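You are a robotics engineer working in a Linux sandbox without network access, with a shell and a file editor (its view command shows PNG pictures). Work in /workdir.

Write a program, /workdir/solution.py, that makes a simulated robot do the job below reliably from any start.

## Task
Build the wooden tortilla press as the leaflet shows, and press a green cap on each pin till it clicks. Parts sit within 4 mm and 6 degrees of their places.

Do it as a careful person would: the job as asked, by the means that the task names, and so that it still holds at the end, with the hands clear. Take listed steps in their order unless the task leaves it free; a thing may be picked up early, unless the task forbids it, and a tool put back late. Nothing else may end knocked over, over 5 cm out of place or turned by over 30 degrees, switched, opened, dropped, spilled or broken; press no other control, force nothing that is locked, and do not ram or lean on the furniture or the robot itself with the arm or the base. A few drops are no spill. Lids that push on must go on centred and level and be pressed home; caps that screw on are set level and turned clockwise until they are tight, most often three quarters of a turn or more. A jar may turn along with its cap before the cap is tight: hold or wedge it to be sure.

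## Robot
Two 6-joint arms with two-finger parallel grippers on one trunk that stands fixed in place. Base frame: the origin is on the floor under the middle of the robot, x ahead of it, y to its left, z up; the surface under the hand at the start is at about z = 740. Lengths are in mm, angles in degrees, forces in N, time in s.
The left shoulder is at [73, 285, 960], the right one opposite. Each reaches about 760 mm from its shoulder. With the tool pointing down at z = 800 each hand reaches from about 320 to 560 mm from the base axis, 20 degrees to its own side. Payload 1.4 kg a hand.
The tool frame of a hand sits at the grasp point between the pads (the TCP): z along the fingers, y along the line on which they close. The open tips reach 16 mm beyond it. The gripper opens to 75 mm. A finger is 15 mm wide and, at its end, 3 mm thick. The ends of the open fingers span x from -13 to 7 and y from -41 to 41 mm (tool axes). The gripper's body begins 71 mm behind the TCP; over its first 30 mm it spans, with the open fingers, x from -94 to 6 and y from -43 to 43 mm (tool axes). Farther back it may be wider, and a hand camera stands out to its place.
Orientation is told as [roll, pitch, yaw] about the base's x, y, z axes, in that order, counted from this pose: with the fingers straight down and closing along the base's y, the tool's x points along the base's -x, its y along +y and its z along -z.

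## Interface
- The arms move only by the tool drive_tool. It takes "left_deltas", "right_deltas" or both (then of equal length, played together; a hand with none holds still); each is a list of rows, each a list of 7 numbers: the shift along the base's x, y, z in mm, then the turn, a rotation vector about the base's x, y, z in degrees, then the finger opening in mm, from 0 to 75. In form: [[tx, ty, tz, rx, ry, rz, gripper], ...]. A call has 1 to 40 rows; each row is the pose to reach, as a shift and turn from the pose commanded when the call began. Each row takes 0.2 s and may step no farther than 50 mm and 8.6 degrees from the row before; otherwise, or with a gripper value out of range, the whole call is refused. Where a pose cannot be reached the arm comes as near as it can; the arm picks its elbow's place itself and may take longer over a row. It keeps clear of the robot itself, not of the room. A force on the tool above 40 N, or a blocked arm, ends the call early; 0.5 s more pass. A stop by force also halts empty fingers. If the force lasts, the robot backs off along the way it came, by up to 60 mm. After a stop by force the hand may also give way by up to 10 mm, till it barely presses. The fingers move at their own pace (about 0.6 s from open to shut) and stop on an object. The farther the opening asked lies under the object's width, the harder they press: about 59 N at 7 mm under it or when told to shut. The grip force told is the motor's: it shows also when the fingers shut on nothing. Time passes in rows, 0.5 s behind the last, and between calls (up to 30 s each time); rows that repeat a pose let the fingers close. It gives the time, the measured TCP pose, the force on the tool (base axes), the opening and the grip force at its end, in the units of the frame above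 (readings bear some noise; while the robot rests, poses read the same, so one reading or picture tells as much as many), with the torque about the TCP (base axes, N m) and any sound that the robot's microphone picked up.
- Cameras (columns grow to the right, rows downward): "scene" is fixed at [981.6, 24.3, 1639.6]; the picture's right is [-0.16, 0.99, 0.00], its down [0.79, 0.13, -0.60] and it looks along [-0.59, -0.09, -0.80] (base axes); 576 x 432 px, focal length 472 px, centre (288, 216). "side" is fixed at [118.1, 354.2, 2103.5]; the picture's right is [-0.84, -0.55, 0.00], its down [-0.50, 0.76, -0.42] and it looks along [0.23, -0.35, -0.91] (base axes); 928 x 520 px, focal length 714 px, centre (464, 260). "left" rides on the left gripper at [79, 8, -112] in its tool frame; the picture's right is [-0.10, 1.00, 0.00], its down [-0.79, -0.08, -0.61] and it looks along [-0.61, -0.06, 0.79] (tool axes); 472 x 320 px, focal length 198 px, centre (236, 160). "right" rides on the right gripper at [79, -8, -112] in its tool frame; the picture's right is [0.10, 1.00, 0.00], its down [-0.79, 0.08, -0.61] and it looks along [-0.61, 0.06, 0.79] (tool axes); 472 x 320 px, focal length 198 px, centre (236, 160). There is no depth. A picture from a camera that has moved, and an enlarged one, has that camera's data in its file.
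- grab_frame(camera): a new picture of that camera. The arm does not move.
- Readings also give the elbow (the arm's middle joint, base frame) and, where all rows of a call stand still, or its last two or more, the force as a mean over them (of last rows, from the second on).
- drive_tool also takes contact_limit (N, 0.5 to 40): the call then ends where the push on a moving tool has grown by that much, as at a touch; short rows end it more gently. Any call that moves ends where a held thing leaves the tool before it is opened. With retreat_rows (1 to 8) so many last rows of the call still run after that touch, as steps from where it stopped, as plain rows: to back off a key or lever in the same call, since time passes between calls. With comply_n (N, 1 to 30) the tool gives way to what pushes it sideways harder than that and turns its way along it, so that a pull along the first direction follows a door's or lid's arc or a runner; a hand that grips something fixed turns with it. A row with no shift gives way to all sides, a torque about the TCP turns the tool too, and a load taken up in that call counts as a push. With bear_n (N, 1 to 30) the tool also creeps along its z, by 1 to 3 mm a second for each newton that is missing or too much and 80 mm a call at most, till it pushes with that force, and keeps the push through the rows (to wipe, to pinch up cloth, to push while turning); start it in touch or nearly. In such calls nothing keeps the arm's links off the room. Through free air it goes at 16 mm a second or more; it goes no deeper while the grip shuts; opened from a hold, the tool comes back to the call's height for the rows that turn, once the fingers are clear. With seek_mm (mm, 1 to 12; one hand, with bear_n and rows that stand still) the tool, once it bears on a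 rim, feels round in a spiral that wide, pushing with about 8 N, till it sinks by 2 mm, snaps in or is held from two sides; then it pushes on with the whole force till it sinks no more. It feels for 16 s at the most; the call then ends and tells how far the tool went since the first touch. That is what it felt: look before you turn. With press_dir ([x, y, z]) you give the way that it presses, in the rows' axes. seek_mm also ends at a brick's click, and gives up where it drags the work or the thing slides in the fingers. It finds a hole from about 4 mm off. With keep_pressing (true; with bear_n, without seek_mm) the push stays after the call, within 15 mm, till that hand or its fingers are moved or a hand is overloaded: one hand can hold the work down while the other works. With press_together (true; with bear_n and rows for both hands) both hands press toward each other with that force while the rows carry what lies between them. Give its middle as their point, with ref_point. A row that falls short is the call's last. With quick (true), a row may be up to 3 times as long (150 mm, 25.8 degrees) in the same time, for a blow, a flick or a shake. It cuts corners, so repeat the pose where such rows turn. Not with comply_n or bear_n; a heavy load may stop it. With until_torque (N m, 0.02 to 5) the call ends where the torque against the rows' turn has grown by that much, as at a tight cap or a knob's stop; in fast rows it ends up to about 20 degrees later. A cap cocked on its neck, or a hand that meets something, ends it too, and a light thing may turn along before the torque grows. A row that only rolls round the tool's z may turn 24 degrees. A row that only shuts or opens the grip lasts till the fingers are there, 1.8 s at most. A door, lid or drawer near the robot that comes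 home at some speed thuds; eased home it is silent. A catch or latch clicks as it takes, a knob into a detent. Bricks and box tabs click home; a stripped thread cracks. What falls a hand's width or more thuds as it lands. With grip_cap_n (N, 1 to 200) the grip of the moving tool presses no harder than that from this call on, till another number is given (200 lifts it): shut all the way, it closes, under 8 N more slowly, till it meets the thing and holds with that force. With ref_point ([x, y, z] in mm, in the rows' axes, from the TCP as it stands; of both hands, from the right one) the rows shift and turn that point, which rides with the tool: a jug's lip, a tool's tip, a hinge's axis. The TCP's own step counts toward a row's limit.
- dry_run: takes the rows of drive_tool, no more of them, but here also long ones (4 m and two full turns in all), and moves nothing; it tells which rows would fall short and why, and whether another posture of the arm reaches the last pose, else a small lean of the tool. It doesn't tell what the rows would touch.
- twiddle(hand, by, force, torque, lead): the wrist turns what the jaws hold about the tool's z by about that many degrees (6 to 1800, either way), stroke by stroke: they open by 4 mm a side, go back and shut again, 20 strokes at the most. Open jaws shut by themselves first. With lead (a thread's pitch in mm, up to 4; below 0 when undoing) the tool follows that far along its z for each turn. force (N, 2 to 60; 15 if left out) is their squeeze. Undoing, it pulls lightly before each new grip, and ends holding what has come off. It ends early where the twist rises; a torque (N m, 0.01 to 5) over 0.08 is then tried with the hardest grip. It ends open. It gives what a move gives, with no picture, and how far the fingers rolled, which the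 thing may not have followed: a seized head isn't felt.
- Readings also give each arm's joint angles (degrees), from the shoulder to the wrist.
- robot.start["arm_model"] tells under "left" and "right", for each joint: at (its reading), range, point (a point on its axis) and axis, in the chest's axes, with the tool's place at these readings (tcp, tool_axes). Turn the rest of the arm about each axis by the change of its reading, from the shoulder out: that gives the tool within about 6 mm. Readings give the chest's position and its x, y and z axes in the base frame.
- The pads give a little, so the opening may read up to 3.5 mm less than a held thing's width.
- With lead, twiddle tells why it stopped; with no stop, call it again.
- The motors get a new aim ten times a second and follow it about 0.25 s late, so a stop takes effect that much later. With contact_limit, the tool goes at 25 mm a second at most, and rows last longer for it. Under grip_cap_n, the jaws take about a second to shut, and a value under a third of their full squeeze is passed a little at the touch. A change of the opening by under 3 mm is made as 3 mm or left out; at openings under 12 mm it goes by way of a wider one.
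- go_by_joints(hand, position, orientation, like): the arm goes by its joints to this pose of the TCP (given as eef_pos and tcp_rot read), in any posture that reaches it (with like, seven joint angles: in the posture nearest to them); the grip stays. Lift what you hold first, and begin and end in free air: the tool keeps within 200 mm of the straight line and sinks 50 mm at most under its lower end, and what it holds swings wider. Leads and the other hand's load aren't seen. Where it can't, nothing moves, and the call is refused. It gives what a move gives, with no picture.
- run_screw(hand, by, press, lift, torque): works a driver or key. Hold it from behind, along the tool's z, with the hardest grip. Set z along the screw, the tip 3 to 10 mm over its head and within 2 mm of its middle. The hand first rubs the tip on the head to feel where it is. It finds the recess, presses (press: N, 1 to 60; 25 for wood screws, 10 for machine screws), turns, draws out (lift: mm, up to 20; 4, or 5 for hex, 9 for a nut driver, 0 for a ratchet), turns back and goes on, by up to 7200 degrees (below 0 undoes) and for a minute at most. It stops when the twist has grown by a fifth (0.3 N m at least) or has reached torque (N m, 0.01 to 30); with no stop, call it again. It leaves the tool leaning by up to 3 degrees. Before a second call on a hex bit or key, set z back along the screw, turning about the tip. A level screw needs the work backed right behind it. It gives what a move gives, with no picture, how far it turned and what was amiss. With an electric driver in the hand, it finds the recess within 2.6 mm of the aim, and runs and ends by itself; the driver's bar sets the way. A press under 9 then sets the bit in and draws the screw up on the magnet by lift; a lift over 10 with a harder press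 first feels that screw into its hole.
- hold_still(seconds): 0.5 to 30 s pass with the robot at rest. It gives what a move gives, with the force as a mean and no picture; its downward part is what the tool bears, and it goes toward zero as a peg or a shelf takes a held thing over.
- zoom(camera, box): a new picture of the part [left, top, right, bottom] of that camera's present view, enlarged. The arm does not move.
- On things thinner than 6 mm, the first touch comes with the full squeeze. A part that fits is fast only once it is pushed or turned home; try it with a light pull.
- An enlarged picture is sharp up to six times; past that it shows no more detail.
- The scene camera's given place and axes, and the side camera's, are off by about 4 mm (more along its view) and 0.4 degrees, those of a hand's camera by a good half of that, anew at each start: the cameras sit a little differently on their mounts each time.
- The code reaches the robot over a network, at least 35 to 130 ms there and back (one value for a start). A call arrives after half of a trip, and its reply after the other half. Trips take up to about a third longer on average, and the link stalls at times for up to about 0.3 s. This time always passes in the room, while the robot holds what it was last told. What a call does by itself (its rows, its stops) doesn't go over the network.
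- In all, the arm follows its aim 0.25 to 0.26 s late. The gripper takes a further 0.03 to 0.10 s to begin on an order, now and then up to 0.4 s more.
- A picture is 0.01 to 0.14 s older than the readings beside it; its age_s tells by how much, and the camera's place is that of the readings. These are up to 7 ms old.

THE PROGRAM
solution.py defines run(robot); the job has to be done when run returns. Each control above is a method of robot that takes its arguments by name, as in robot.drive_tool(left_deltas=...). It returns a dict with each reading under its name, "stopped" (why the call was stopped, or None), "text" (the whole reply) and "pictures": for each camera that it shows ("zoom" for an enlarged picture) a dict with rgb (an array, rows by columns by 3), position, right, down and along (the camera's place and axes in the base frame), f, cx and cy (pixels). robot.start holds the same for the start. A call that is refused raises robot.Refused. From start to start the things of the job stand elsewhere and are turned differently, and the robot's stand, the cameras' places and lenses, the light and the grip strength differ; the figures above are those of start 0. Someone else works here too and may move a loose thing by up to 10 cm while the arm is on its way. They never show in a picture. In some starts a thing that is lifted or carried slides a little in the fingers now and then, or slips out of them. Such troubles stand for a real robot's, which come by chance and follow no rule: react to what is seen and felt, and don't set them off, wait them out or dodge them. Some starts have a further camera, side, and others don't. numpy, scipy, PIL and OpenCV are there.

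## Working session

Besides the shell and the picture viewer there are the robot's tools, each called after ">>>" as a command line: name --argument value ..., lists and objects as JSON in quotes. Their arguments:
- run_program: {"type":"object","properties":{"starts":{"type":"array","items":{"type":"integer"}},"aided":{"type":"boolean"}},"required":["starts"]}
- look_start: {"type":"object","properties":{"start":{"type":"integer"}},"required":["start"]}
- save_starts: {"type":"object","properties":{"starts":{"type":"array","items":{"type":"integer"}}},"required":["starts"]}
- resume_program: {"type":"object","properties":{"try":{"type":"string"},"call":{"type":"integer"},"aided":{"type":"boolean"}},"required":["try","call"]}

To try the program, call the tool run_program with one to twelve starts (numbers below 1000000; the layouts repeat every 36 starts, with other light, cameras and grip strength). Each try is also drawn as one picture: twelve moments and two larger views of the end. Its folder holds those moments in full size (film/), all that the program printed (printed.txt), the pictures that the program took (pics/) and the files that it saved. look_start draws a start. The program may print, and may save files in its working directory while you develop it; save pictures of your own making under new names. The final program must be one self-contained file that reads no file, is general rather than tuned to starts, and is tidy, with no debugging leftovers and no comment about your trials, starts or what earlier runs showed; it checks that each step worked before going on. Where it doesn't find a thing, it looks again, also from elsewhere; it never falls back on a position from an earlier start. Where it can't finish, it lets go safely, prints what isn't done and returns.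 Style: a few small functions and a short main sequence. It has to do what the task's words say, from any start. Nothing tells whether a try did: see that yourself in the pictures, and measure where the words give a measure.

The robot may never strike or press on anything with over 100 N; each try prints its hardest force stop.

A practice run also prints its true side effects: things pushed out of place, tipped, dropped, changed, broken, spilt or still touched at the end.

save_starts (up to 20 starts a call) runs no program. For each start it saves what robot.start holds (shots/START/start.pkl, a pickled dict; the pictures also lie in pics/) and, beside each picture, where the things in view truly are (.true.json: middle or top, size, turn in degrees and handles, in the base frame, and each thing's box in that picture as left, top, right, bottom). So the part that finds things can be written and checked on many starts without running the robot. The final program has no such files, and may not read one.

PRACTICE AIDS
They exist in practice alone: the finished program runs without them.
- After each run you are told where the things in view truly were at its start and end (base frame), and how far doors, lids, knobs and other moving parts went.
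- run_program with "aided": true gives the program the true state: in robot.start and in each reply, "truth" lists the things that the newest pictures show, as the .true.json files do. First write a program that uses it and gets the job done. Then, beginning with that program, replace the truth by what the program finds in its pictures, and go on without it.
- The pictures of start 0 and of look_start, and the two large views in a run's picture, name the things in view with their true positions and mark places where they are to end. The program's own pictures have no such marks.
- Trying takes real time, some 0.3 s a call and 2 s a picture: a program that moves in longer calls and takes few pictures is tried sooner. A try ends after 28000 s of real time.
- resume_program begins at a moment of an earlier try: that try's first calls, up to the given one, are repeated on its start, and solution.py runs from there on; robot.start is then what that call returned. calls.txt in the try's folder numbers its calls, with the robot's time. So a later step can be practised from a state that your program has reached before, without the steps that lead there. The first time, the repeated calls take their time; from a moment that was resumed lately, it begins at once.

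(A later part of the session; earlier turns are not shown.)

```bash
cd /workdir && cat lib/a_geometry.py lib/b2_parts.py lib/d_arm.py lib/e_rig.py
```

```text
"""Builds the wooden tortilla press: posts, lid, pin, lever, pin, caps.

The cameras match the edges of known shapes, which places the parts and calibrates the arms.
Lengths are in mm and angles in degrees; a pose is a 4x4 matrix in the base frame.
"""
import contextlib
import dataclasses
import functools
import itertools

import cv2
import numpy as np
from numpy.linalg import inv, norm
from scipy.linalg import block_diag
from scipy.spatial.transform import Rotation

X, Y, Z = np.eye(3)
RAD = np.pi / 180
RANDOM = np.random.default_rng(0)


class Setback(Exception):
    """A step did not work out."""


# ---------------------------------------------------------------- geometry

def pose(shift=(0, 0, 0), turn=(0, 0, 0)):
    """Pose(s) from shift(s) and rotation vector(s)."""
    shift, turn = np.broadcast_arrays(np.asarray(shift, float), np.asarray(turn, float))
    T = np.zeros(shift.shape[:-1] + (4, 4))
    T[..., :3, :3] = Rotation.from_rotvec(turn.reshape(-1, 3) * RAD).as_matrix().reshape(shift.shape + (3,))
    T[..., :3, 3], T[..., 3, 3] = shift, 1
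    return T


def spin(axis, angle):
    return pose(turn=np.multiply.outer(angle, axis))


def rotvec(T):
    R = T[..., :3, :3]
    return Rotation.from_matrix(R.reshape(-1, 3, 3)).as_rotvec().reshape(R.shape[:-1]) / RAD


def gap(A, B):
    """Shift and turn that lead from A to B, in A's axes."""
    D = inv(A) @ B
    return np.concatenate([D[..., :3, 3], rotvec(D)], -1)


def nudge(T, step):
    return T @ pose(step[..., :3], step[..., 3:])


def carry(T, points):
    """Points (n, 3) as placed by the pose(s) T."""
    return np.asarray(points, float) @ T[..., :3, :3].swapaxes(-1, -2) + T[..., None, :3, 3]


def moved(T, shift):
    return pose(shift) @ T


def unit(v):
    return v / np.maximum(norm(v, axis=-1, keepdims=True), 1e-9)


def spread(shift, turn):
    """Covariance of a pose from its deviations in shift and in turn."""
    return np.diag(np.r_[np.broadcast_to(shift, 3), np.broadcast_to(turn, 3)] ** 2.0)


def grid(*axes):
    return np.array(list(itertools.product(*axes)), float)


# ---------------------------------------------------------------- the parts

LIGHT, DARK = ((0.18, 0.12), (-0.34, 0.15)), ((0.42, 0.16), (-0.25, 0.2))
RED, GREEN, WHITE = ((0.78, 0.18), (-0.09, 0.11)), ((-0.34, 0.09), (-0.36, 0.1)), ((0.07, 0.12), (-0.1, 0.12))
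PINCH = pose((-3, 0, 8))  # the pads' middle in the tool's frame


class Part(Body):
    """A loose thing, with its hue, the ways it can rest and be gripped, and its weight in N."""

    def __init__(self, name, shape, hue, rests, grips=(), weight=0):
        super().__init__(name, shape)
        self.hue, self.weight = hue, weight
        self.hunches, self.unsure, self.fitted = [], False, False
        self.grips, self.widths, self.costs = (np.array([grip[k] for grip in grips]) for k in range(3))
        radius = norm(shape.skin, axis=1).max()
        self.grain, self.guesses = 4 if radius < 200 else 8, 40 if radius < 60 else 12
        self.yaw_step = min(20, 2.2 * self.grain / radius / RAD)
        self.slides = pose(np.outer((-0.4, -0.2, 0.2, 0.4), shape.half * (shape.half == shape.half.max())))
        self.rests = grounded(shape, pose(turn=rests))
        leans = [spin(axis, angle) @ T for T in self.rests for axis in (X, Y) for angle in (-25, 25)]
        self.leans = grounded(shape, np.array(leans))


def grounded(shape, poses):
    return moved(poses, -carry(poses, shape.skin)[..., 2].min(-1)[:, None] * Z)


def grips(closing, down, width, points, tilts, reach, cost=0.0):
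    """Tool poses in a part's frame whose fingers reach that far down past a point, with their widths and costs.

    A positive tilt leans the hand toward its camera.
    """
    ends, found = gripper_shape(0).skin[gripper_shape(0).skin[:, 2] > -1], []
    for sign, point, tilt in itertools.product((1, -1), points, tilts):
        axes = np.array([np.cross(sign * closing, down), sign * closing, down]).T
        T = pose(point, rotvec(axes)) @ spin(Y, -tilt) @ inv(PINCH)
        T = moved(T, (reach - ((carry(T, ends) - point) @ down).max()) * down)
        found.append((T, width, cost + ((tilt - 10) / 60) ** 2))
    return found


def all_round(ways, axis, step):
    return [(S @ T, *rest) for S in spin(axis, np.arange(0, 360, step)) for T, *rest in ways]


def make_post(name, height, hue):
    top, spots = [height / 2 * Z], np.outer((height / 2 - 18, 0, 20 - height / 2), Z)
    ways = grips(X, -Z, 14, top, range(-60, 61, 10), 26) + grips(Y, -Z, 32, top, range(-60, 61, 10), 26)
    flat = grips(X, Y, 14, spots, range(-30, 46, 15), 12)
    for roll, reach in ((0, 5), (-10, 2), (10, 2)):
        down, across, _ = spin(Z, roll)[:3, :3].T
        flat += grips(across, down, 32, spots, (-30, -15, 0, 15, 25, 35, 45), reach, abs(roll) / 7)
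    rests = [0 * X, 180 * X, 90 * X, -90 * X, 90 * Y, -90 * Y]
    return Part(name, post_shape(height), hue, rests, ways + all_round(flat, Z, 180), height / 350)


def make_lid():
    ways = grips(X, -Z, 28, [(0, y, 35) for y in (4, -12, 20)], range(-30, 51, 10), 10)
    return Part('lid', lid_shape(), DARK, [0 * X], ways, 4.0)


def make_lever():
    ways = grips(X, -Z, 28, np.outer((0, -30, 30), Y), range(-30, 51, 10), 8)
    return Part('lever', lever_shape(), DARK, [0 * X, 90 * Y], all_round(ways, Y, 180), 1.3)


def make_pin():
    ways = grips(Y, -Z, 20, [-39 * X], range(-10, 51, 10), 7.5)
    return Part('pin', pin_shape(), RED, [0 * X], all_round(ways, X, 45), 0.35)


def make_cap():
    ways = grips(Y, -Z, 20, [3 * X, 8 * X], range(-45, 46, 15), 7.5)
    return Part('cap', cap_shape(), GREEN, [0 * X, 90 * Y, -90 * Y], all_round(ways, X, 45), 0.1)


def make_leaflet():
    return Part('leaflet', leaflet_shape(), WHITE, [-60 * Y])


def make_parts():
    posts = [make_post(*kind) for kind in [('tall post', 99.8, DARK)] * 2 + [('short post', 74.6, LIGHT)] * 2]
    return [make_leaflet(), make_lid(), make_lever(), make_pin(), make_pin(), make_cap(), make_cap(), *posts]


# ---------------------------------------------------------------- the arms

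LOWER = np.array([-148, -88, 2, -88, 2, -118.])
UPPER = np.array([173, 118, 175, 88, 178, 118.])
FRICTION = np.array([0.28, 0.45, 0.3, 0.65, 0.68, 0.5])  # degrees by which a joint trails its aim
LOAD_FRICTION = np.array([0, 0.085, 0.07, 0.15, 0.15, 0])  # and by how many more for each N m
JUMP = np.array([0.06, 0.15, 0.25, 0.18, 0.15, 0.18])  # degrees by which a sticking joint misses a short step
STIFFNESS = np.array([80, 80, 80, 10, 10, 10]) * 1000 * RAD  # N mm for each degree
WRIST_TO_TOOL = pose((44, 0, 166.3))
LINK_SHAPES = {1: Shape([((-45, -50, -40), (45, 50, 305))], pitch=40), 2: Shape([((-100, -45, -35), (35, 45, 280))], pitch=40),
               3: Shape([((-70, -38, 35), (70, 38, 108)), ((-35, -45, -35), (35, 45, 40))], pitch=25),
               6: Shape([((-14, -14, -126), (78, 14, -108)), ((74, -21, -134), (100, 21, -103))])}
UPPER_ARM, FOREARM, STRAIGHT = 264, np.hypot(60, 245), np.arctan2(60, 245) / RAD
# an arm's errors: of its joints, of its stand, of its camera's mount, and a bias in the place that it takes itself to be at
OFFSET, DRIFT, SAG, PLAY, BASE, MOUNT, BIAS = (slice(k, k + 6) for k in range(0, 39, 6))
USUAL = np.r_[[0] * 12, 0, 0.04, 0.03, 0.35, 0.65, 0, [0] * 6, 0, 0, 0, 0, -0.8, 0, [0] * 9]
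DOUBTS = np.r_[0.7, 0.8, 0.8, 3, 3, 3, 0.2, 0.09, 0.08, 0.13, 0.12, 0.09, 0.01, 0.05, 0.08, 0.25, 0.35, 0.1, [0.08] * 6,
               8, 8, 4, 0.6, 0.5, 0.6, 2.5, 2.5, 2.5, 0.3, 0.3, 0.3, 4, 4, 2]


@functools.cache
def gripper_shape(width):
    boxes = [((-96, -52, -86), (9, 52, -58)), ((-92, -30, -140), (-14, 30, -86))]
    for back, front in itertools.pairwise((-58, -46, -37, -28, -20, -12, -6, 0, 5, 10, 13, 16)):
        heel = np.interp(back, (-51, -37, -22, 0, 16), (-93, -55, -40, -20, -7))
        thickness = np.interp(back, (-55, 0, 16), (27, 7, 3))
        boxes += [((heel, y, back), (7, y + thickness, front)) for y in (width / 2, -width / 2 - thickness)]
    return Shape(boxes)


def weight_torques(q):
    """Roughly what the arm's own weight asks of each joint, in N m."""
    upper, fore, hand = np.moveaxis(np.cumsum(q[..., 1:4], -1) * RAD, -1, 0)
    side = (q[..., 4] - 90) * RAD
    wrist = (1.07 + 0.55 * np.cos(side)) * np.sin(hand)
    elbow = wrist + 4.9 * np.sin(fore) - 1.4 * np.cos(fore)
    return np.stack([0 * side, elbow + 8.5 * np.sin(upper), elbow, wrist, 0.55 * np.cos(hand) * np.sin(side), 0 * side], -1)


def picture_pose(picture):
    axes = np.array([picture['right'], picture['down'], picture['along']]).T
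    return pose(picture['position'], rotvec(axes))


def leverage(T, frame, shift=np.zeros(3), turn=np.zeros(3)):
    """How the pose T moves, in its own axes, when a frame that carries it shifts and turns in that frame's axes."""
    D = inv(T) @ frame
    shift, turn = D[:3, :3] @ shift, D[:3, :3] @ turn
    return np.r_[shift + np.cross(D[:3, 3], turn) * RAD, turn]


class Arm:
    """One arm: its kinematics, and a running estimate of how far it truly is from what its motors read."""

    def __init__(self, name, start):
        self.name, self.sign = name, 1 if name == 'right' else -1
        self.stand = pose((60, -300 * self.sign, 960))
        self.axes = (self.sign * Z, Y, Y, Y, self.sign * X, self.sign * Z)
        self.errors, self.cov = USUAL, self.first_doubts()
        self.mount = inv(self.told_pose(start)) @ picture_pose(start['pictures'][name])
        self.camera = Body(name)
        self.q = np.delete(start[name + '_joint angles'], 2)
        self.lean, self.drags, self.grip, self.held = np.zeros(6), np.zeros((2, 6)), 75.0, None
        self.read(start)
        self.aim, self.adrift = self.q, False

    def first_doubts(self):
        """The errors' covariance; the bias is about what cancels the joints' offsets for a hand that points down."""
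        frames, ties = self.frames(np.array([0, 20, 90, 70, 90, 0]), self.stand), np.eye(len(DOUBTS))
        ties[BIAS, OFFSET] = -self.jacobian(frames, pose(frames[-1][:3, 3]))[:3]
        return ties * DOUBTS ** 2 @ ties.T

    def told_pose(self, reply):
        T = pose(reply[self.name + '_eef_pos'])
        T[:3, :3] = Rotation.from_euler('xyz', reply[self.name + '_tcp_rot'], degrees=True).as_matrix() * (-1, 1, -1)
        return T

    def frames(self, q, stand):
        """The frames of the six joints and of the tool."""
        shifts = ((0, 0, 0), (20, 0, 0), (0, 0, 264), (-60, 0, 245), (0, 0, 74), (0, 0, 0))
        angles = np.moveaxis(q - (0, 0, 0, 0, 90, 0), -1, 0)
        steps = [pose(shift, np.multiply.outer(angle, axis)) for shift, angle, axis in zip(shifts, angles, self.axes)]
        return list(itertools.accumulate([stand, *steps, WRIST_TO_TOOL], np.matmul))[1:]

    def ideal_tool(self, q):
        return self.frames(q, self.stand)[-1]

    def bend(self, q):
        """True joint angles less the read ones."""
        e = self.errors
        return e[OFFSET] + e[DRIFT] + e[SAG] * weight_torques(q) + e[PLAY] * self.lean

    def true_stand(self):
        return moved(nudge(self.stand, self.errors[BASE]), self.errors[BIAS])

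    def outward(self, swing):
        return np.stack([np.cos(swing * RAD), self.sign * np.sin(swing * RAD), 0 * swing], -1)

    def true_frames(self, q):
        """As the elbow straightens, the bias costs the arm more and more of its length."""
        frames = self.frames(q + self.bend(q), self.true_stand())
        span = (frames[3] - frames[1])[..., :3, 3]
        loss = (self.outward(q[..., 0]) @ self.errors[BIAS]) ** 2 / 4 / np.maximum(UPPER_ARM + FOREARM - norm(span, axis=-1), 4)
        for frame in frames[3:]:
            frame[..., :3, 3] -= loss[..., None] * unit(span)
        return frames

    def jacobian(self, frames, T):
        return np.array([leverage(T, frame, turn=axis) for frame, axis in zip(frames, self.axes)]).T

    def solve(self, T):
        """Joint readings at which the tool truly stands at the pose(s) T; NaN where it cannot."""
        W = inv(self.true_stand()) @ T @ inv(WRIST_TO_TOOL)
        x, y, z = np.moveaxis(W[..., :3, 3], -1, 0)
        swing = np.arctan2(y, x)
        M = spin(Z, -swing / RAD) @ W
        pitch = np.arctan2(M[..., 0, 2], M[..., 2, 2]) % (2 * np.pi)
        out, up = np.hypot(x, y) - 20 - 74 * np.sin(pitch), z - 74 * np.cos(pitch)
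        slack, bias = UPPER_ARM + FOREARM - np.hypot(out, up), self.outward(self.sign * swing / RAD) @ self.errors[BIAS]
        span = UPPER_ARM + FOREARM - (slack + np.sign(slack) * np.sqrt(np.maximum(slack ** 2 - bias ** 2, 0))) / 2
        cosine = (span ** 2 - UPPER_ARM ** 2 - FOREARM ** 2) / (2 * UPPER_ARM * FOREARM)
        fold = np.arccos(np.clip(cosine, -1, 1))
        shoulder = np.arctan2(out, up) - np.arctan2(FOREARM * np.sin(fold), UPPER_ARM + FOREARM * cosine)
        elbow = fold + STRAIGHT * RAD
        q = np.stack([self.sign * swing, shoulder, elbow, pitch - shoulder - elbow,
                      np.pi / 2 - self.sign * np.arcsin(np.clip(M[..., 1, 2], -1, 1)),
                      self.sign * np.arctan2(M[..., 1, 0], M[..., 1, 1])], -1) / RAD
        return np.where(np.abs(cosine)[..., None] < 1, q - self.bend(q), np.nan)

    def strain(self, q):
        """How near postures are to the joints' limits and to a stretched elbow; infinite if too near."""
        fold = np.maximum(14, 6.2 * np.sqrt(np.abs(self.outward(q[..., 0]) @ self.errors[BIAS])))
        room = np.nan_to_num(np.minimum(q - LOWER - np.multiply.outer(fold + 6, (0, 0, 1, 0, 0, 0)), UPPER - q))
        return np.where(room.min(-1) > 6, np.exp(np.minimum(6 - room, 0) / 10).sum(-1), np.inf)

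    def read(self, reply):
        """Takes in a reply's readings; the tool's read pose refines the rounded joint angles."""
        q = np.delete(reply[self.name + '_joint angles'], 2)
        frames = self.frames(q, self.stand)
        rows = np.vstack([np.eye(6), self.jacobian(frames, frames[-1]) * np.repeat([[0.4], [1]], 3, 0)])
        miss = gap(frames[-1], self.told_pose(reply)) * np.repeat([0.4, 1], 3)
        q = q + np.linalg.lstsq(rows, np.r_[np.zeros(6), miss], rcond=None)[0]
        keep = np.ones(len(DOUBTS))
        keep[DRIFT] = np.exp(-norm(q - self.q) / 25)
        self.errors, self.cov = self.errors * keep, self.cov * np.outer(keep, keep) + np.diag(DOUBTS ** 2 * (1 - keep ** 2))
        self.lean = np.where(np.abs(q - self.q) > 0.15, np.sign(q - self.q), self.lean)
        self.q, self.width = q, reply[self.name + '_width']
        self.told = reply[self.name + '_eef_pos'], reply[self.name + '_tcp_rot']
        self.predict()

    def predict(self):
        frames = self.true_frames(self.q)
        self.tool = frames[-1]
        self.expected = self.camera.local = nudge(self.tool @ self.mount, self.errors[MOUNT])
        J, stand = self.jacobian(frames, self.expected), self.true_stand()
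        base = np.array([leverage(self.expected, stand, unit6[:3], unit6[3:]) for unit6 in np.eye(6)]).T
        way, slack = self.outward(self.q[0]), max(129 * (1 - np.cos((self.q[2] - STRAIGHT) * RAD)), 4)
        bias = base[:, :3] @ (np.eye(3) - np.outer(way, way) * (way @ self.errors[BIAS]) / (2 * slack))
        self.slopes = np.hstack([J, J, J * weight_torques(self.q), J * self.lean, base, np.eye(6), bias])
        self.camera.cov = self.slopes @ self.cov @ self.slopes.T + spread(0.1, 0.02)

    def expect(self, T):
        """Sets the camera to about where a picture shows it; a surprise is put down to the present posture."""
        self.predict()
        miss = gap(self.expected, T)
        self.cov[DRIFT, DRIFT] += np.diag(DOUBTS[DRIFT] ** 2) * np.clip(miss @ inv(self.camera.cov) @ miss / 3 - 5, 0, 40)
        self.predict()
        self.camera.local = T

    def learn(self):
        """Passes what the pictures told of the camera's pose on to the estimate of the errors."""
        before = self.slopes @ self.cov @ self.slopes.T + spread(0.1, 0.02)
        gain = self.cov @ self.slopes.T @ inv(before)
        self.errors = self.errors + gain @ gap(self.expected, self.camera.local)
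        self.cov = self.cov - gain @ (before - self.camera.cov) @ gain.T
        self.predict()

    def solids(self, q=None, width=None):
        """The gripper and the links, at one posture or at many."""
        frames = self.true_frames(self.q if q is None else q)
        hand = Body(self.name, gripper_shape(round(self.width if width is None else width)), frames[-1])
        return [hand] + [Body(self.name, shape, frames[k]) for k, shape in LINK_SHAPES.items()]

    def lag(self, q, way):
        """By how much the joints trail their aims when they go that way, from -1 to 1."""
        learnt = self.drags[0] * (1 - way) / 2 + self.drags[1] * (1 + way) / 2
        return way * (FRICTION + LOAD_FRICTION * np.abs(weight_torques(q))) + learnt

    def give(self, q, force, tip):
        """How far beyond q the soft joints must aim to push with a force at the tip, and to bear the load."""
        frames = self.true_frames(q)
        loads = [(force, frames[-1] @ tip)]
        if self.held:
            loads.append((self.held.weight * Z, frames[-1] @ self.grasp()))
        torques = sum(np.stack([np.sum(np.cross(T[..., :3, 3] - frame[..., :3, 3], push) * (frame[..., :3, :3] @ axis), -1)
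                                for frame, axis in zip(frames, self.axes)], -1) for push, T in loads)
        return torques / STIFFNESS

    def grasp(self):
        """The held part's pose in the tool's frame."""
        return inv(self.tool) @ self.held.T


# ---------------------------------------------------------------- driving and looking

class Rig:
    """The robot with its two arms, its fixed cameras, and the things that it knows of."""

    def __init__(self, robot):
        self.robot, self.heard, self.setbacks, self.busy = robot, [], 0, None
        self.left, self.right = self.arms = [Arm(name, robot.start) for name in ('left', 'right')]
        self.lenses = robot.start['pictures']
        self.fixed = [Body(name, None, picture_pose(picture), spread(4, 0.4))
                      for name, picture in self.lenses.items() if name not in ('left', 'right')]
        self.stage, self.parts = Part('stage', stage_shape(), DARK, [0 * X]), make_parts()
        self.furniture, self.keep_out, self.table, self.laundry = [], [], None, None

    def other(self, arm):
        return self.left if arm is self.right else self.right

    def holder(self, part):
        return next((arm for arm in self.arms if arm.held is part), None)

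    def placed(self):
        return [part for part in self.parts if part.local is not None]

    def things(self):
        return self.furniture + self.keep_out + [self.stage] + self.placed()

    def obstacles(self, arm):
        return [thing for thing in self.things() if thing is not arm.held] + self.other(arm).solids()

    def clicked(self):
        return any('snap' in line or 'click' in line for line in self.heard)

    def hear(self, reply):
        self.heard += [line for line in reply['text'].splitlines() if line.startswith('heard')]
        if 'heard' in reply['text']: note('TEXT', [l for l in reply['text'].splitlines() if 'heard' in l])
        return reply

    def take(self, reply):
        for arm in self.arms:
            arm.read(reply)
        return self.hear(reply)

    def drive(self, paths, **options):
        """Plays lists of joint aims, one for each arm that is to move."""
        length = max(map(len, paths.values()))
        paths = {arm: np.array([arm.aim, *path] + [path[-1]] * (length - len(path))) for arm, path in paths.items()}
        splits = np.ceil(np.max([stride(arm, path, 46, 8) for arm, path in paths.items()], 0) + 1e-6)
        marks = np.concatenate([k + np.arange(1, n + 1) / n for k, n in enumerate(splits)])
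        for first in range(0, len(marks), 40):
            rows = {}
            for arm, path in paths.items():
                aims = np.array([np.interp(marks[first:first + 40], range(length + 1), joint) for joint in path.T]).T
                start, poses = arm.ideal_tool(arm.aim), arm.ideal_tool(aims)
                rows[arm.name + '_deltas'] = np.c_[poses[:, :3, 3] - start[:3, 3], rotvec(poses @ inv(start)),
                                                   np.full(len(aims), arm.grip)].tolist()
                arm.aim = aims[-1]
            reply = self.take(self.robot.drive_tool(**rows, **options))
            if reply['stopped'] or 'out of reach' in reply['text']:
                note('STOPPED', reply['stopped'], [line for line in reply['text'].split('\n') if not line.startswith(('left_', 'right_', 'chest'))])
                for arm in self.arms if reply['stopped'] else paths:
                    arm.aim, arm.adrift = arm.q, arm in paths
                for arm in paths:
                    self.regain(arm)
                raise Setback(reply['stopped'] or 'a move fell short')

    def regain(self, arm):
        """A call that ends early leaves the arm's aim in doubt; makes it aim at where it is, if the robot agrees."""
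        with contextlib.suppress(self.robot.Refused):
            aim, (position, orientation) = arm.q, arm.told
            self.take(self.robot.go_by_joints(hand=arm.name, position=list(position), orientation=list(orientation)))
            arm.aim, arm.adrift = aim, False

    def blockers(self, camera):
        return [body for arm in self.arms for body in arm.solids()[:1 if arm.camera is camera else None]]

    def snap(self, camera, point=None, span=None):
        """A view from the camera; with a span, enlarged to show about that many mm around the point."""
        blockers = self.blockers(camera)
        if span is None:
            return View(self.hear(self.robot.grab_frame(camera=camera.name))['pictures'][camera.name], camera, blockers)
        whole = View(self.lenses[camera.name], camera)
        (pixel,), (depth,) = whole.project(point[None])
        half = whole.size / 2 * np.clip(span * whole.f / depth / whole.size[1], 1 / 6, 1)
        pixel = np.clip(pixel, half, whole.size - half)
        box = np.round(np.r_[pixel - half, pixel + half]).tolist()
        return View(self.hear(self.robot.zoom(camera=camera.name, box=box))['pictures']['zoom'], camera, blockers)

    def glance(self, arm, point, span):
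        """A whole and an enlarged view from the hand's camera, once the arm has come to rest where it was last read."""
        for _ in range(5):
            views = [self.snap(arm.camera), self.snap(arm.camera, point, span)]
            if norm(views[1].told_place - (arm.ideal_tool(arm.q) @ arm.mount)[:3, 3]) < 2.2:
                break
            note('  restless', views[1].told_place - (arm.ideal_tool(arm.q) @ arm.mount)[:3, 3])
            self.take(self.robot.hold_still(seconds=0.7))
        return views


def stride(arm, postures, shift, turn):
    """How many times that shift or turn the tool moves from each posture to the next."""
    poses = arm.ideal_tool(postures)
    moves = gap(poses[:-1], poses[1:])
    return np.maximum(norm(moves[:, :3], axis=1) / shift, norm(moves[:, 3:], axis=1) / turn)


def steps(arm, start, end, shift=35, turn=7):
    """Postures from start to end, at most that many mm and degrees apart."""
    count = int(8 * stride(arm, np.linspace(start, end, 9), shift, turn).max()) + 1
    return list(np.linspace(start, end, count + 1)[1:])
```

```bash
cd /workdir && cat lib/f_motion.py lib/g_look.py lib/h_find.py
```

```text
# ---------------------------------------------------------------- moving

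PARKED = np.array([-25, -10, 100, 70, 90, 0.])
STILL, HERE = np.zeros(3), np.eye(4)
TRUNK = Shape([((-95, -440, 798), (157, 440, 855))] + [((20, y - 40, 855), (100, y + 40, 1000)) for y in (-300, 300)], pitch=999)


def clearance(movers, obstacles, most=30.0):
    """The least distance between the movers, at each of their many poses, and the obstacles."""
    least = np.full(len(movers[0].local), most)
    for mover in movers:
        skin, middle, half = mover.shape.skin, mover.shape.middle, mover.shape.half
        for body in obstacles:
            local = inv(body.T) @ mover.local
            centres, extents = carry(local, [middle])[:, 0], np.abs(local[:, :3, :3]) @ half
            for low, high in body.shape.boxes:
                near = np.maximum(low - centres - extents, centres - extents - high).max(1) < least
                if near.any():
                    points = np.float32(local[near, :3, :3]) @ np.float32(skin.T) + np.float32(local[near, :3, 3:])
                    apart = np.maximum(np.float32(low)[:, None] - points, points - np.float32(high)[:, None])
                    least[near] = np.minimum(least[near], apart.max(1).min(1))
    return least


def room_from_robot(arm, postures, width, load=()):
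    """The room between the hand and the rest of the robot, as it truly is and as the robot itself reckons it."""
    hand, upper_arm, forearm, wrist, camera = arm.solids(np.vstack([postures, postures - arm.bend(postures)]), width)
    folded = [Body('', body.shape, inv(upper_arm.local) @ body.local) for body in (hand, camera)]
    trunk = Body('trunk', TRUNK, arm.true_stand() @ inv(arm.stand))
    room = np.minimum(clearance([hand, forearm, wrist, camera], [trunk], 45.0),
                      clearance(folded, [Body('', upper_arm.shape, HERE)], 45.0) + 4)
    room = (room.reshape(2, -1) - [[4], [11]]).min(0)
    return np.minimum(room, clearance(load, [trunk])) if load else room


def room_along(rig, arm, postures):
    width = max(arm.width, arm.grip)
    solids = arm.solids(postures, width)
    load = [Body('load', arm.held.shape, solids[0].local @ arm.grasp())] if arm.held else []
    return np.minimum(clearance(solids + load, rig.obstacles(arm)), room_from_robot(arm, postures, width, load))


def route(rig, arm, goal):
    """Joint aims that take the arm to the goal, well clear of everything."""
    ends = np.array([arm.q, goal])
    end_room, end_tools = room_along(rig, arm, ends), arm.true_frames(ends)[-1]
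    for attempt in range(500):
        size, chance, care = min(attempt, 60) ** 0.5, attempt > 3, 1 - attempt / 600
        above = arm.solve(moved(end_tools, size * (7 * Z + chance * RANDOM.normal(0, 3, (2, 3)))))
        vias = ends + size * (chance * RANDOM.normal(0, 2, (2, 6)) + (0, -7, 0, 5, 0, 0))
        stops = np.array([arm.q, above[0], *vias, above[1], goal])
        wanted = np.isfinite(arm.strain(stops)) & (attempt > 0) & (RANDOM.random(6) > 0.3 * chance)
        legs = list(itertools.pairwise([arm.q, *stops[1:-1][wanted[1:-1]], goal]))
        path = np.array([q for leg in legs for q in steps(arm, *leg, 15, 4)])
        away = norm((arm.true_frames(path)[-1][:, None] - end_tools)[..., :3, 3], axis=-1)
        if (room_along(rig, arm, path) >= np.minimum((end_room - 3 + 0.15 * care * away).min(1), 25 * care)).all():
            return [q for leg in legs for q in steps(arm, *leg)]
    raise Setback(f'no free way for the {arm.name} arm')


def travel(rig, arm, goal):
    """Goes round all obstacles to a posture, and eases into it."""
    if np.isnan(goal).any():
        raise Setback(f'out of the {arm.name} arm\'s reach')
    path = np.array([arm.q, *route(rig, arm, goal)])
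    last = np.linspace(path[-2], goal, 11)[[5, 8, 9, 10]]
    play(rig, arm, np.vstack([path[1:-1], last]))
    if arm.adrift and not arm.held:
        rig.regain(arm)


def aims_for(arm, postures, force=STILL, tip=HERE):
    """Aims that make the joints pass through the postures in spite of friction and load."""
    ahead = postures[np.minimum(np.arange(len(postures)) + 1, len(postures) - 1)]
    behind = np.vstack([arm.q, arm.q, postures])[:len(postures)]
    lags = arm.lag(postures, np.clip((ahead - behind) / 0.12, -1, 1))
    return np.clip(postures + lags + arm.give(postures, force, tip), LOWER + 3, UPPER - 3)


def play(rig, arm, postures, force=STILL, tip=HERE):
    """Goes through the postures, and learns from the last stretch how far the joints trail."""
    if np.isnan(postures).any():
        raise Setback(f'out of the {arm.name} arm\'s reach')
    stretch = postures[-1] - np.vstack([arm.q, postures])[-6:][0]
    rig.drive({arm: aims_for(arm, postures, force, tip)})
    arm.drags += 0.25 * np.clip(postures[-1] - arm.q, -0.6, 0.6) * (np.outer((-1, 1), stretch) > 2)


def glide(rig, arm, target, tip=HERE, force=STILL, pace=5.0):
    """Moves the tip (a frame riding on the tool) straight to the target, by about pace mm a row."""
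    start = arm.tool @ tip
    way = gap(start, target)
    count = int(max(norm(way[:3]), 3 * norm(way[3:])) / pace) + 2
    shares = np.r_[0.02, np.arange(1, count) / (count - 0.6), 1]
    play(rig, arm, arm.solve(nudge(start, np.outer(shares, way)) @ inv(tip)), force, tip)


def creep(rig, arm, target, tip, within, force=STILL):
    """A short step toward the target, by those of the sticky joints that are likeliest to bring the tip within the bounds."""
    here, within = arm.tool @ tip, np.array(within)
    miss, slopes = gap(here, target) / within, arm.jacobian(arm.true_frames(arm.q), here) / within[:, None]
    used = grid(*[(0, 1)] * 6)[1:]
    changes = np.linalg.pinv(slopes * used[:, None]) @ miss * used
    scatter = used * JUMP * norm(slopes, axis=0) * np.where(changes * arm.lean < 0, 1.5, 1)
    change = changes[np.argmin(norm(miss - changes @ slopes.T, axis=1) ** 2 + norm(scatter, axis=1) ** 2)]
    change = change / max(1, np.abs(change).max() / 6)
    way, rest = np.sign(change), arm.q + arm.give(arm.q, STILL, tip)
    lag = np.where(way * (arm.aim - rest - arm.lag(arm.q, way)) > 0, arm.aim - rest, arm.lag(arm.q, way))
    lag = np.clip(lag, arm.lag(arm.q, -1) - 0.6, arm.lag(arm.q, 1) + 0.6)
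    aim = np.clip(arm.q + arm.give(arm.q, force, tip) + lag + change, LOWER + 3, UPPER - 3)
    rig.drive({arm: aim - np.outer((0.8, 0.5, 0.25, 0), change)})


def settle(rig, arm, target, tip, within):
    """Creeps up on the target till the tip is within the bounds."""
    for _ in range(7):
        if (np.abs(gap(arm.tool @ tip, target)) >= within).any():
            creep(rig, arm, target, tip, within)


def set_grip(rig, arm, opening):
    arm.grip = float(min(opening, 75))
    rig.drive({arm: [arm.aim] * 4})


def park(rig, arm):
    if norm(arm.q - PARKED) > 10:
        travel(rig, arm, PARKED)


def rise(rig, arm):
    if arm.tool[2, 3] < rig.stage.T[2, 3] + 200:
        travel(rig, arm, arm.q - (0, 20, 0, 0, 0, 0))


# ---------------------------------------------------------------- looking

def take_bearings(rig, views):
    """Places a camera whose pose is still doubtful by the bed and the board."""
    camera, solids = views[0].camera, [rig.stage] + rig.placed()
    start, doubt = camera.local, camera.cov
    swivel(views[0], [rig.stage])
    camera.cov = spread(np.sqrt(np.diag(doubt)[:3]) + 5, 1)
    fit(views[:1], [rig.stage], [camera], solids)
    camera.cov = spread(3, 0.5)
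    share, count = agreement(fit(views, [rig.stage], [camera], solids, (0.5, 0.1)), rig.stage)
    if share > 0.55 and count > 100:
        camera.cov = inv(inv(camera.cov) + inv(doubt))
        return True
    camera.local, camera.cov = start, doubt
    return False


def observe(rig, views, parts=()):
    """Fits the cameras and the given parts to the views; returns the agreement for each view and body."""
    cameras = list(dict.fromkeys([view.camera for view in views] + [part.parent for part in parts if part.parent]))
    found = fit(views, [rig.stage, *parts], cameras + list(parts), [rig.stage] + rig.placed())
    for arm in rig.arms:
        if arm.camera in cameras:
            arm.learn()
    for camera in rig.fixed:
        if camera in cameras:
            camera.cov = camera.cov + spread(0.1, 0.01)
    return found


def sight(rig, camera, points):
    """The share of the points that the camera can see now."""
    view = View(rig.lenses[camera.name], camera)
    solids = [rig.stage] + rig.placed() + rig.blockers(camera)
    return np.mean(view.holds(*view.project(points)) & (first_hit(camera.T[:3, 3], points, solids, 1) > 0.97))


def fixed_views(rig, point, span):
    """Enlarged views of the point from those fixed cameras that see it."""
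    around = point + grid((-20, 20), (-20, 20), (10, 30))
    return [rig.snap(camera, point, span) for camera in rig.fixed if sight(rig, camera, around) > 0.4]


def vantage(rig, arm, point, distance, side=Z):
    """The cost and the posture from which the arm's camera sees the point best, from about that side."""
    back = unit(side + RANDOM.normal(0, 0.5, (1500, 3)))
    right = unit(np.cross(back, RANDOM.normal(size=back.shape)))
    eyes = pose(point + back * distance * RANDOM.uniform(0.9, 1.2, (len(back), 1)))
    eyes[:, :3, :3] = np.stack([right, np.cross(right, back), -back], -1)
    postures = arm.solve(eyes @ spin(X, -17) @ inv(arm.mount))
    costs = arm.strain(postures) + 4 * (1 - back @ unit(side)) + np.nan_to_num(norm(postures - arm.q, axis=1)) / 150
    best = np.argsort(costs)[:min(60, np.isfinite(costs).sum())]
    for k in best[room_along(rig, arm, postures[best]) > 25] if len(best) else ():
        if first_hit(eyes[k, :3, 3], point[None], rig.placed() + rig.other(arm).solids())[0] > 0.85:
            return costs[k], postures[k]
    return np.inf, None


def overview(rig, point, span, distance=340, side=Z, arms=None):
    """Views of the surroundings of a point from the better placed of the arms, fit to keep."""
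    offers = [(*vantage(rig, arm, point, distance, side), arm) for arm in arms or rig.arms]
    _, posture, arm = min(offers, key=lambda offer: offer[0])
    if posture is None:
        return []
    try:
        travel(rig, arm, posture)
    except Setback:
        return []
    views = rig.glance(arm, point, span)
    if np.diag(arm.camera.cov)[3:].max() < 0.6:
        observe(rig, views)
    elif take_bearings(rig, views):
        arm.learn()
    else:
        return []
    for view in views:
        view.camera = Body(arm.name, None, arm.camera.T, arm.camera.cov)
    return views


# ---------------------------------------------------------------- finding things

WAYS = np.vstack([Z, spin(Z, np.arange(8) * 22.5)[:, :3, 0]])
CONVINCING, CERTAIN = 0.57, 0.7  # the merits from which a find counts, and from which it needs no second look
SIDES = Z, Z - X, Z + X, Z - Y, Z + Y
FLIPS = pose(turn=[0 * X, 180 * Z, 180 * Y, 180 * X])


def likeness(colours, hue):
    """How well colours match a hue, which is given by the logarithms of red and of blue over green."""
    logs = np.log(colours + 12)
    return np.exp(-0.5 * sum(((logs[..., k] - logs[..., 1] - mean) / width) ** 2 for k, (mean, width) in zip((0, 2), hue)))


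def clue_maps(view, known, hue, blur):
    """For each pixel, how clearly an unexplained edge runs by along each of the WAYS, and how well the hue fits."""
    unexplained = np.ones(view.size[::-1], np.float32)
    for body in known:
        _, pixels, _, normals, _, _ = outline(view, body, visible_edges(view, body, known, 3))
        lines = np.stack([pixels + normals[:, ::-1] * (-k, k) for k in (-2.5, 2.5)], 1)
        cv2.polylines(unexplained, list(np.int32(lines)), False, 0, 3)
    columns, rows = np.meshgrid(*(np.float32(np.arange(n) - c) for n, c in zip(view.size, view.centre)))
    normals = [(rows * z - view.f * y, view.f * x - columns * z) for x, y, z in (WAYS @ view.camera.T[:3, :3]).tolist()]
    maps = [edges - 0.7 * cv2.blur(edges, (int(12 * blur),) * 2) for edges in edge_maps(view, normals, blur, unexplained)]
    return np.dstack(maps + [likeness(view.image, hue)])


def free_depth(view, pixels, bodies):
    """How far the view reaches at each pixel before it meets one of the bodies."""
    blocks = grid(*(np.arange(2, n + 2, 4) for n in view.size))
    ends = carry(view.camera.T, np.c_[(blocks - view.centre) / view.f, np.ones(len(blocks))])
    depths = first_hit(view.camera.T[:3, 3], ends, bodies + view.blockers, 1).reshape(-1, (view.size[1] + 3) // 4)
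    return depths[pixels[:, 0] // 4, pixels[:, 1] // 4]


def evidence(views, known, hue, cells, size):
    """For each cell of space, the mean clues from those views in which nothing hides it."""
    total, count = np.zeros((len(cells), len(WAYS) + 1), np.float32), np.full((len(cells), 1), 0.5, np.float32)
    for view in views:
        pixels, depth = view.project(cells)
        seen = np.flatnonzero(view.holds(pixels, depth, 2))
        pixels = pixels[seen].astype(int)
        clear = depth[seen] < free_depth(view, pixels, known) + 2 * size
        if clear.any():
            maps = clue_maps(view, known, hue, 0.5 * size * view.f / np.median(depth[seen]))
            total[seen[clear]] += maps[pixels[clear, 1], pixels[clear, 0]]
            count[seen[clear]] += 1
    return total / count


def floor_under(points, bodies):
    """The height of the highest of the bodies at each point's place."""
    floor = np.full(len(points), -np.inf)
    for body in bodies:
        local = carry(inv(body.T), points)[:, :2]
        for low, high in body.shape.boxes:
            inside = ((local > low[:2]) & (local < high[:2])).all(1)
            floor[inside] = np.maximum(floor[inside], body.T[2, 3] + high[2])
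    return floor


def sunk(shape, T, bodies, depth):
    return bool(clearance([Body('', shape, T[None])], bodies)[0] < -depth)


def candidates(views, known, thing, rests, places, size, most):
    """The poses, among the resting poses at the places, that the views bear out best."""
    shape = thing.shape
    chosen = np.unique(np.c_[shape.points // (3 * size), shape.edge], axis=0, return_index=True)[1]
    chosen = chosen[::len(chosen) // 70 + 1]
    ways = np.abs(shape.along[chosen] @ rests[:, :3, :3].swapaxes(1, 2) @ WAYS.T).argmax(-1)
    ways = np.c_[ways, np.full((len(rests), len(shape.core)), len(WAYS))]
    points = np.round(carry(rests, np.vstack([shape.points[chosen], shape.core])) / size).astype(int)
    steps = np.round(places / size).astype(int)
    low, high = steps.min(0) + points.min((0, 1)), steps.max(0) + points.max((0, 1)) + 1
    cells = (np.indices(high - low).reshape(3, -1).T + low) * size
    clues, strides = evidence(views, known, thing.hue, cells, size).T.ravel(), np.cumprod([1, *(high - low)[:0:-1]])[::-1]
    starts, scores = (steps - low) @ strides, []
    for shifts in points @ strides + ways * len(cells):
        edges, hues = (sum(clues[starts + k] for k in some) / len(some) for some in np.split(shifts, [len(chosen)]))
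        scores.append(edges * (hues + 0.1))
    scores = np.array(scores)
    found = []
    while len(found) < most and scores.max() > 0:
        rest, place = np.unravel_index(scores.argmax(), scores.shape)
        T = moved(rests[rest], places[place])
        alike = np.sum(np.abs(np.sum(rests * rests[rest], 1)[:, :3]), 1) > 2.85
        near = (np.abs((places - places[place]) @ T[:3, :3]) < 2.2 * size + 0.15 * shape.half).all(1)
        scores[np.ix_(alike, near)] = -1
        found += [T] * (not sunk(shape, T, known, 5))
    return found


def hole_signs(view, body, solids):
    """Up to 1 for each of the body's holes that the view shows; below 0 where it shows a plain face instead."""
    marks, signs = body.shape.points[body.shape.flat], 0
    for side in np.unique(np.sign(marks[:, 0])):
        rim = marks[np.sign(marks[:, 0]) == side]
        points = carry(body.T, np.vstack([rim.mean(0) + size * (rim - rim.mean(0)) for size in (0.45, 1.6)]))
        pixels, depth = view.project(points)
        if view.holds(pixels, depth).all() and (first_hit(view.camera.T[:3, 3], points, solids + view.blockers, 0.3) > 1).all():
            inside, around = np.median(np.log(view.image[tuple(pixels[:, ::-1].astype(int).T)] + 12).reshape(2, -1, 3), 1)
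            clearness = np.clip(np.sqrt(np.linalg.eigvalsh(np.cov(pixels.T))[0] + 1e-6) / 2 - 0.4, 0, 1)
            signs += clearness * min(np.abs(inside - around).max() / 0.22 - 0.8, 1)
    return signs


def audition(views, known, part, T, leeway, loose=True):
    """Fits a copy of the part, starting from T; returns how well it does, and the copy."""
    axes = np.kron(np.eye(2), T[:3, :3])
    trial = Body(part.name, part.shape, T, axes.T @ leeway @ axes)
    share, count = agreement(fit(views, [trial], [trial], known + [trial], (1, 0.4, 0.15, 0.05)), trial)
    merit = share * count / (count + 20) + 0.15 * np.tanh(sum(hole_signs(view, trial, known + [trial]) for view in views))
    core, hues = carry(trial.T, part.shape.core), [0]
    for view in views:
        pixels, depth = view.project(core)
        seen = view.holds(pixels, depth) & (first_hit(view.camera.T[:3, 3], core, known + view.blockers, 1) > 1)
        hues.extend(likeness(view.image[tuple(pixels[seen, ::-1].astype(int).T)], part.hue))
    return merit * min(1, 0.5 + np.mean(hues)) * (not (loose and sunk(part.shape, moved(trial.T, 3 * Z), known, 3))), trial


def find(rig, part, views, middle, reach):
    """The likeliest pose of the part within reach of the middle, its merit, and its lead over the part turned round."""
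    known, size = [rig.stage] + [other for other in rig.placed() if other is not part], part.grain
    places = middle * (1, 1, 0) + grid(*(np.arange(-r, r, size) for r in reach), [0])
    places[:, 2] = floor_under(places, [rig.stage] + rig.furniture)
    places, trials = places[np.isfinite(places[:, 2])], [(0, Body(part.name, None, pose(middle)))]
    trials += [audition(views, known, part, T, spread(4, 4), loose=False) for T in part.hunches]
    for rests, leeway in ((part.rests, spread((size, size, 1), (1, 1, 8))), (part.leans, spread(6, 8))):
        turned = (spin(Z, np.arange(0, 360, part.yaw_step))[:, None] @ rests).reshape(-1, 4, 4)
        if len(places) and (rests is part.rests or best_of(trials)[0] < CERTAIN):
            guesses = candidates(views, known, part, turned, places, size, part.guesses)
            trials += [audition(views, known, part, T, leeway) for T in guesses]
            for changes, leaders in ((FLIPS[1::2], 5), (part.slides, 1), (FLIPS, 1)):
                starts = [trial.T for _, trial in sorted(trials, key=lambda trial: -trial[0])[:leaders]]
                trials += [audition(views, known, part, T @ change, leeway) for T in starts for change in changes]
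    merit, best = best_of(trials)
    rivals = [m for m, t in trials[-len(FLIPS):] if norm(carry(t.T - best.T, part.shape.hole)) > 10]
    note(part.name, np.array([t[0] for t in trials]), max(rivals, default=0))
    return best, merit, merit - max(rivals, default=0)


def best_of(trials):
    return max(trials, key=lambda trial: trial[0])


def locate(rig, part, middle, reach, views=(), sides=SIDES):
    """Looks for the part, in the views and then from one side after the other, till it is found."""
    views, focus, span = list(views), middle, 2 * min(*reach, 170) + 2 * part.shape.half.max()
    for side in [None] * bool(views) + list(sides):
        if side is not None:
            views += overview(rig, focus, span, max(200, 0.9 * span), side) + fixed_views(rig, focus, span)
        best, merit, lead = find(rig, part, views, middle, reach)
        if merit > CONVINCING:
            part.local, part.cov, part.unsure = best.local, best.cov, lead < 0.11 or merit < CERTAIN
            return
        if merit > 0.4:
            focus = best.T[:3, 3]


def make_sure(rig, part):
    """Looks at a part from close by, and for its hole from either end, till it is clear how it lies."""
    views, part.hunches = [], [part.T]
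    for T in part.T @ FLIPS:
        hole = carry(T, part.shape.hole)[0]
        views += overview(rig, hole, 130, 200, 1.1 * Z - T[:3, 0]) + fixed_views(rig, hole, 130)
        best, merit, lead = find(rig, part, views, part.T[:3, 3], (16, 16))
        if merit > CONVINCING and lead > 0.09:
            break
    part.local, part.cov, part.unsure = best.local if merit > CONVINCING else None, best.cov, False


def sound_out(rig, arm, views, part):
    """Unless the hand's views bear out where its camera is thought to be, searches round about for a better pose."""
    marks = [rig.stage] + [other for other in rig.placed() if other.fitted or (other is part and not arm.held)]
    camera, trials, doubt = arm.camera, [], arm.camera.cov
    for size in range(40):
        step = RANDOM.multivariate_normal(np.zeros(6), size / 12 * (doubt + spread(3, 0.3)))
        camera.local, camera.cov = nudge(arm.expected, step), doubt + (size > 0) * spread(1.5, 0.2)
        agreed = np.concatenate([[0], *fit(views, marks, [camera], [rig.stage] + rig.placed()).values()])
        if not size or agreed.mean() > 0.64:
            trials.append(((agreed - 0.5).sum() - norm(gap(arm.expected, camera.local)) - 15 * (size > 0), camera.local))
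        if not size and agreed.mean() > 0.74 and np.diag(doubt).max() < 1.5:
            break
    best = best_of(trials)[1]
    if size: note('  sounded', gap(arm.expected, best), np.sqrt(np.diag(doubt)), trials[0][0], best_of(trials)[0], len(agreed))
    arm.expect(best)


def backing(found, part, camera):
    """The part's agreement with all views, or with those of the camera if that is clearly less."""
    share, count = agreement(found, part)
    near, seen = agreement({key: piece for key, piece in found.items() if key[0].camera is camera}, part)
    return min(share, near + 0.05 + (seen < 40)), count


def remeasure(rig, arm, part, doubt, point=None, hosts=()):
    """Measures the part anew from close by, with the parts that are to take it; tells whether it is there."""
    span, point = (60 + 2 * part.shape.half.max(), part.T[:3, 3]) if point is None else (110, point)
    views = rig.glance(arm, point, span) + fixed_views(rig, point, span)
    sound_out(rig, arm, views[:2], part)
    before, part.cov = part.local, part.cov + doubt
    share, count = backing(observe(rig, views, [part, *hosts]), part, arm.camera)
    note('  confirm', part.name, share, count, gap(before, part.local), np.sqrt(np.diag(part.cov)))
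    hidden = count < 25 and arm.held is part
    if share < 0.72 and not hidden:
        trials = [(share + 0.04, part.local)]
        while len(trials) < (12 if best_of(trials)[0] > 0.76 else 60):
            step = RANDOM.multivariate_normal(np.zeros(6), (4 + len(trials) / 6) * doubt)
            part.local, part.cov = nudge(before, step), 3 * doubt
            share, count = agreement(fit(views, [part], [part], [rig.stage] + rig.placed()), part)
            trials.append((share * (count > 25), part.local))
        part.local, part.cov = best_of(trials)[1], doubt
        share, count = backing(observe(rig, views, [part, *hosts]), part, arm.camera)
        note('  again', part.name, share, count, gap(before, part.local), np.array([t[0] for t in trials]))
    if share < 0.6 or count < 25:
        part.local, part.cov = before, doubt
    return hidden or part.local is not before


def confirm(rig, arm, part, *details):
    if not remeasure(rig, arm, part, *details):
        raise Setback(f'the {part.name} is not where it should be')
```

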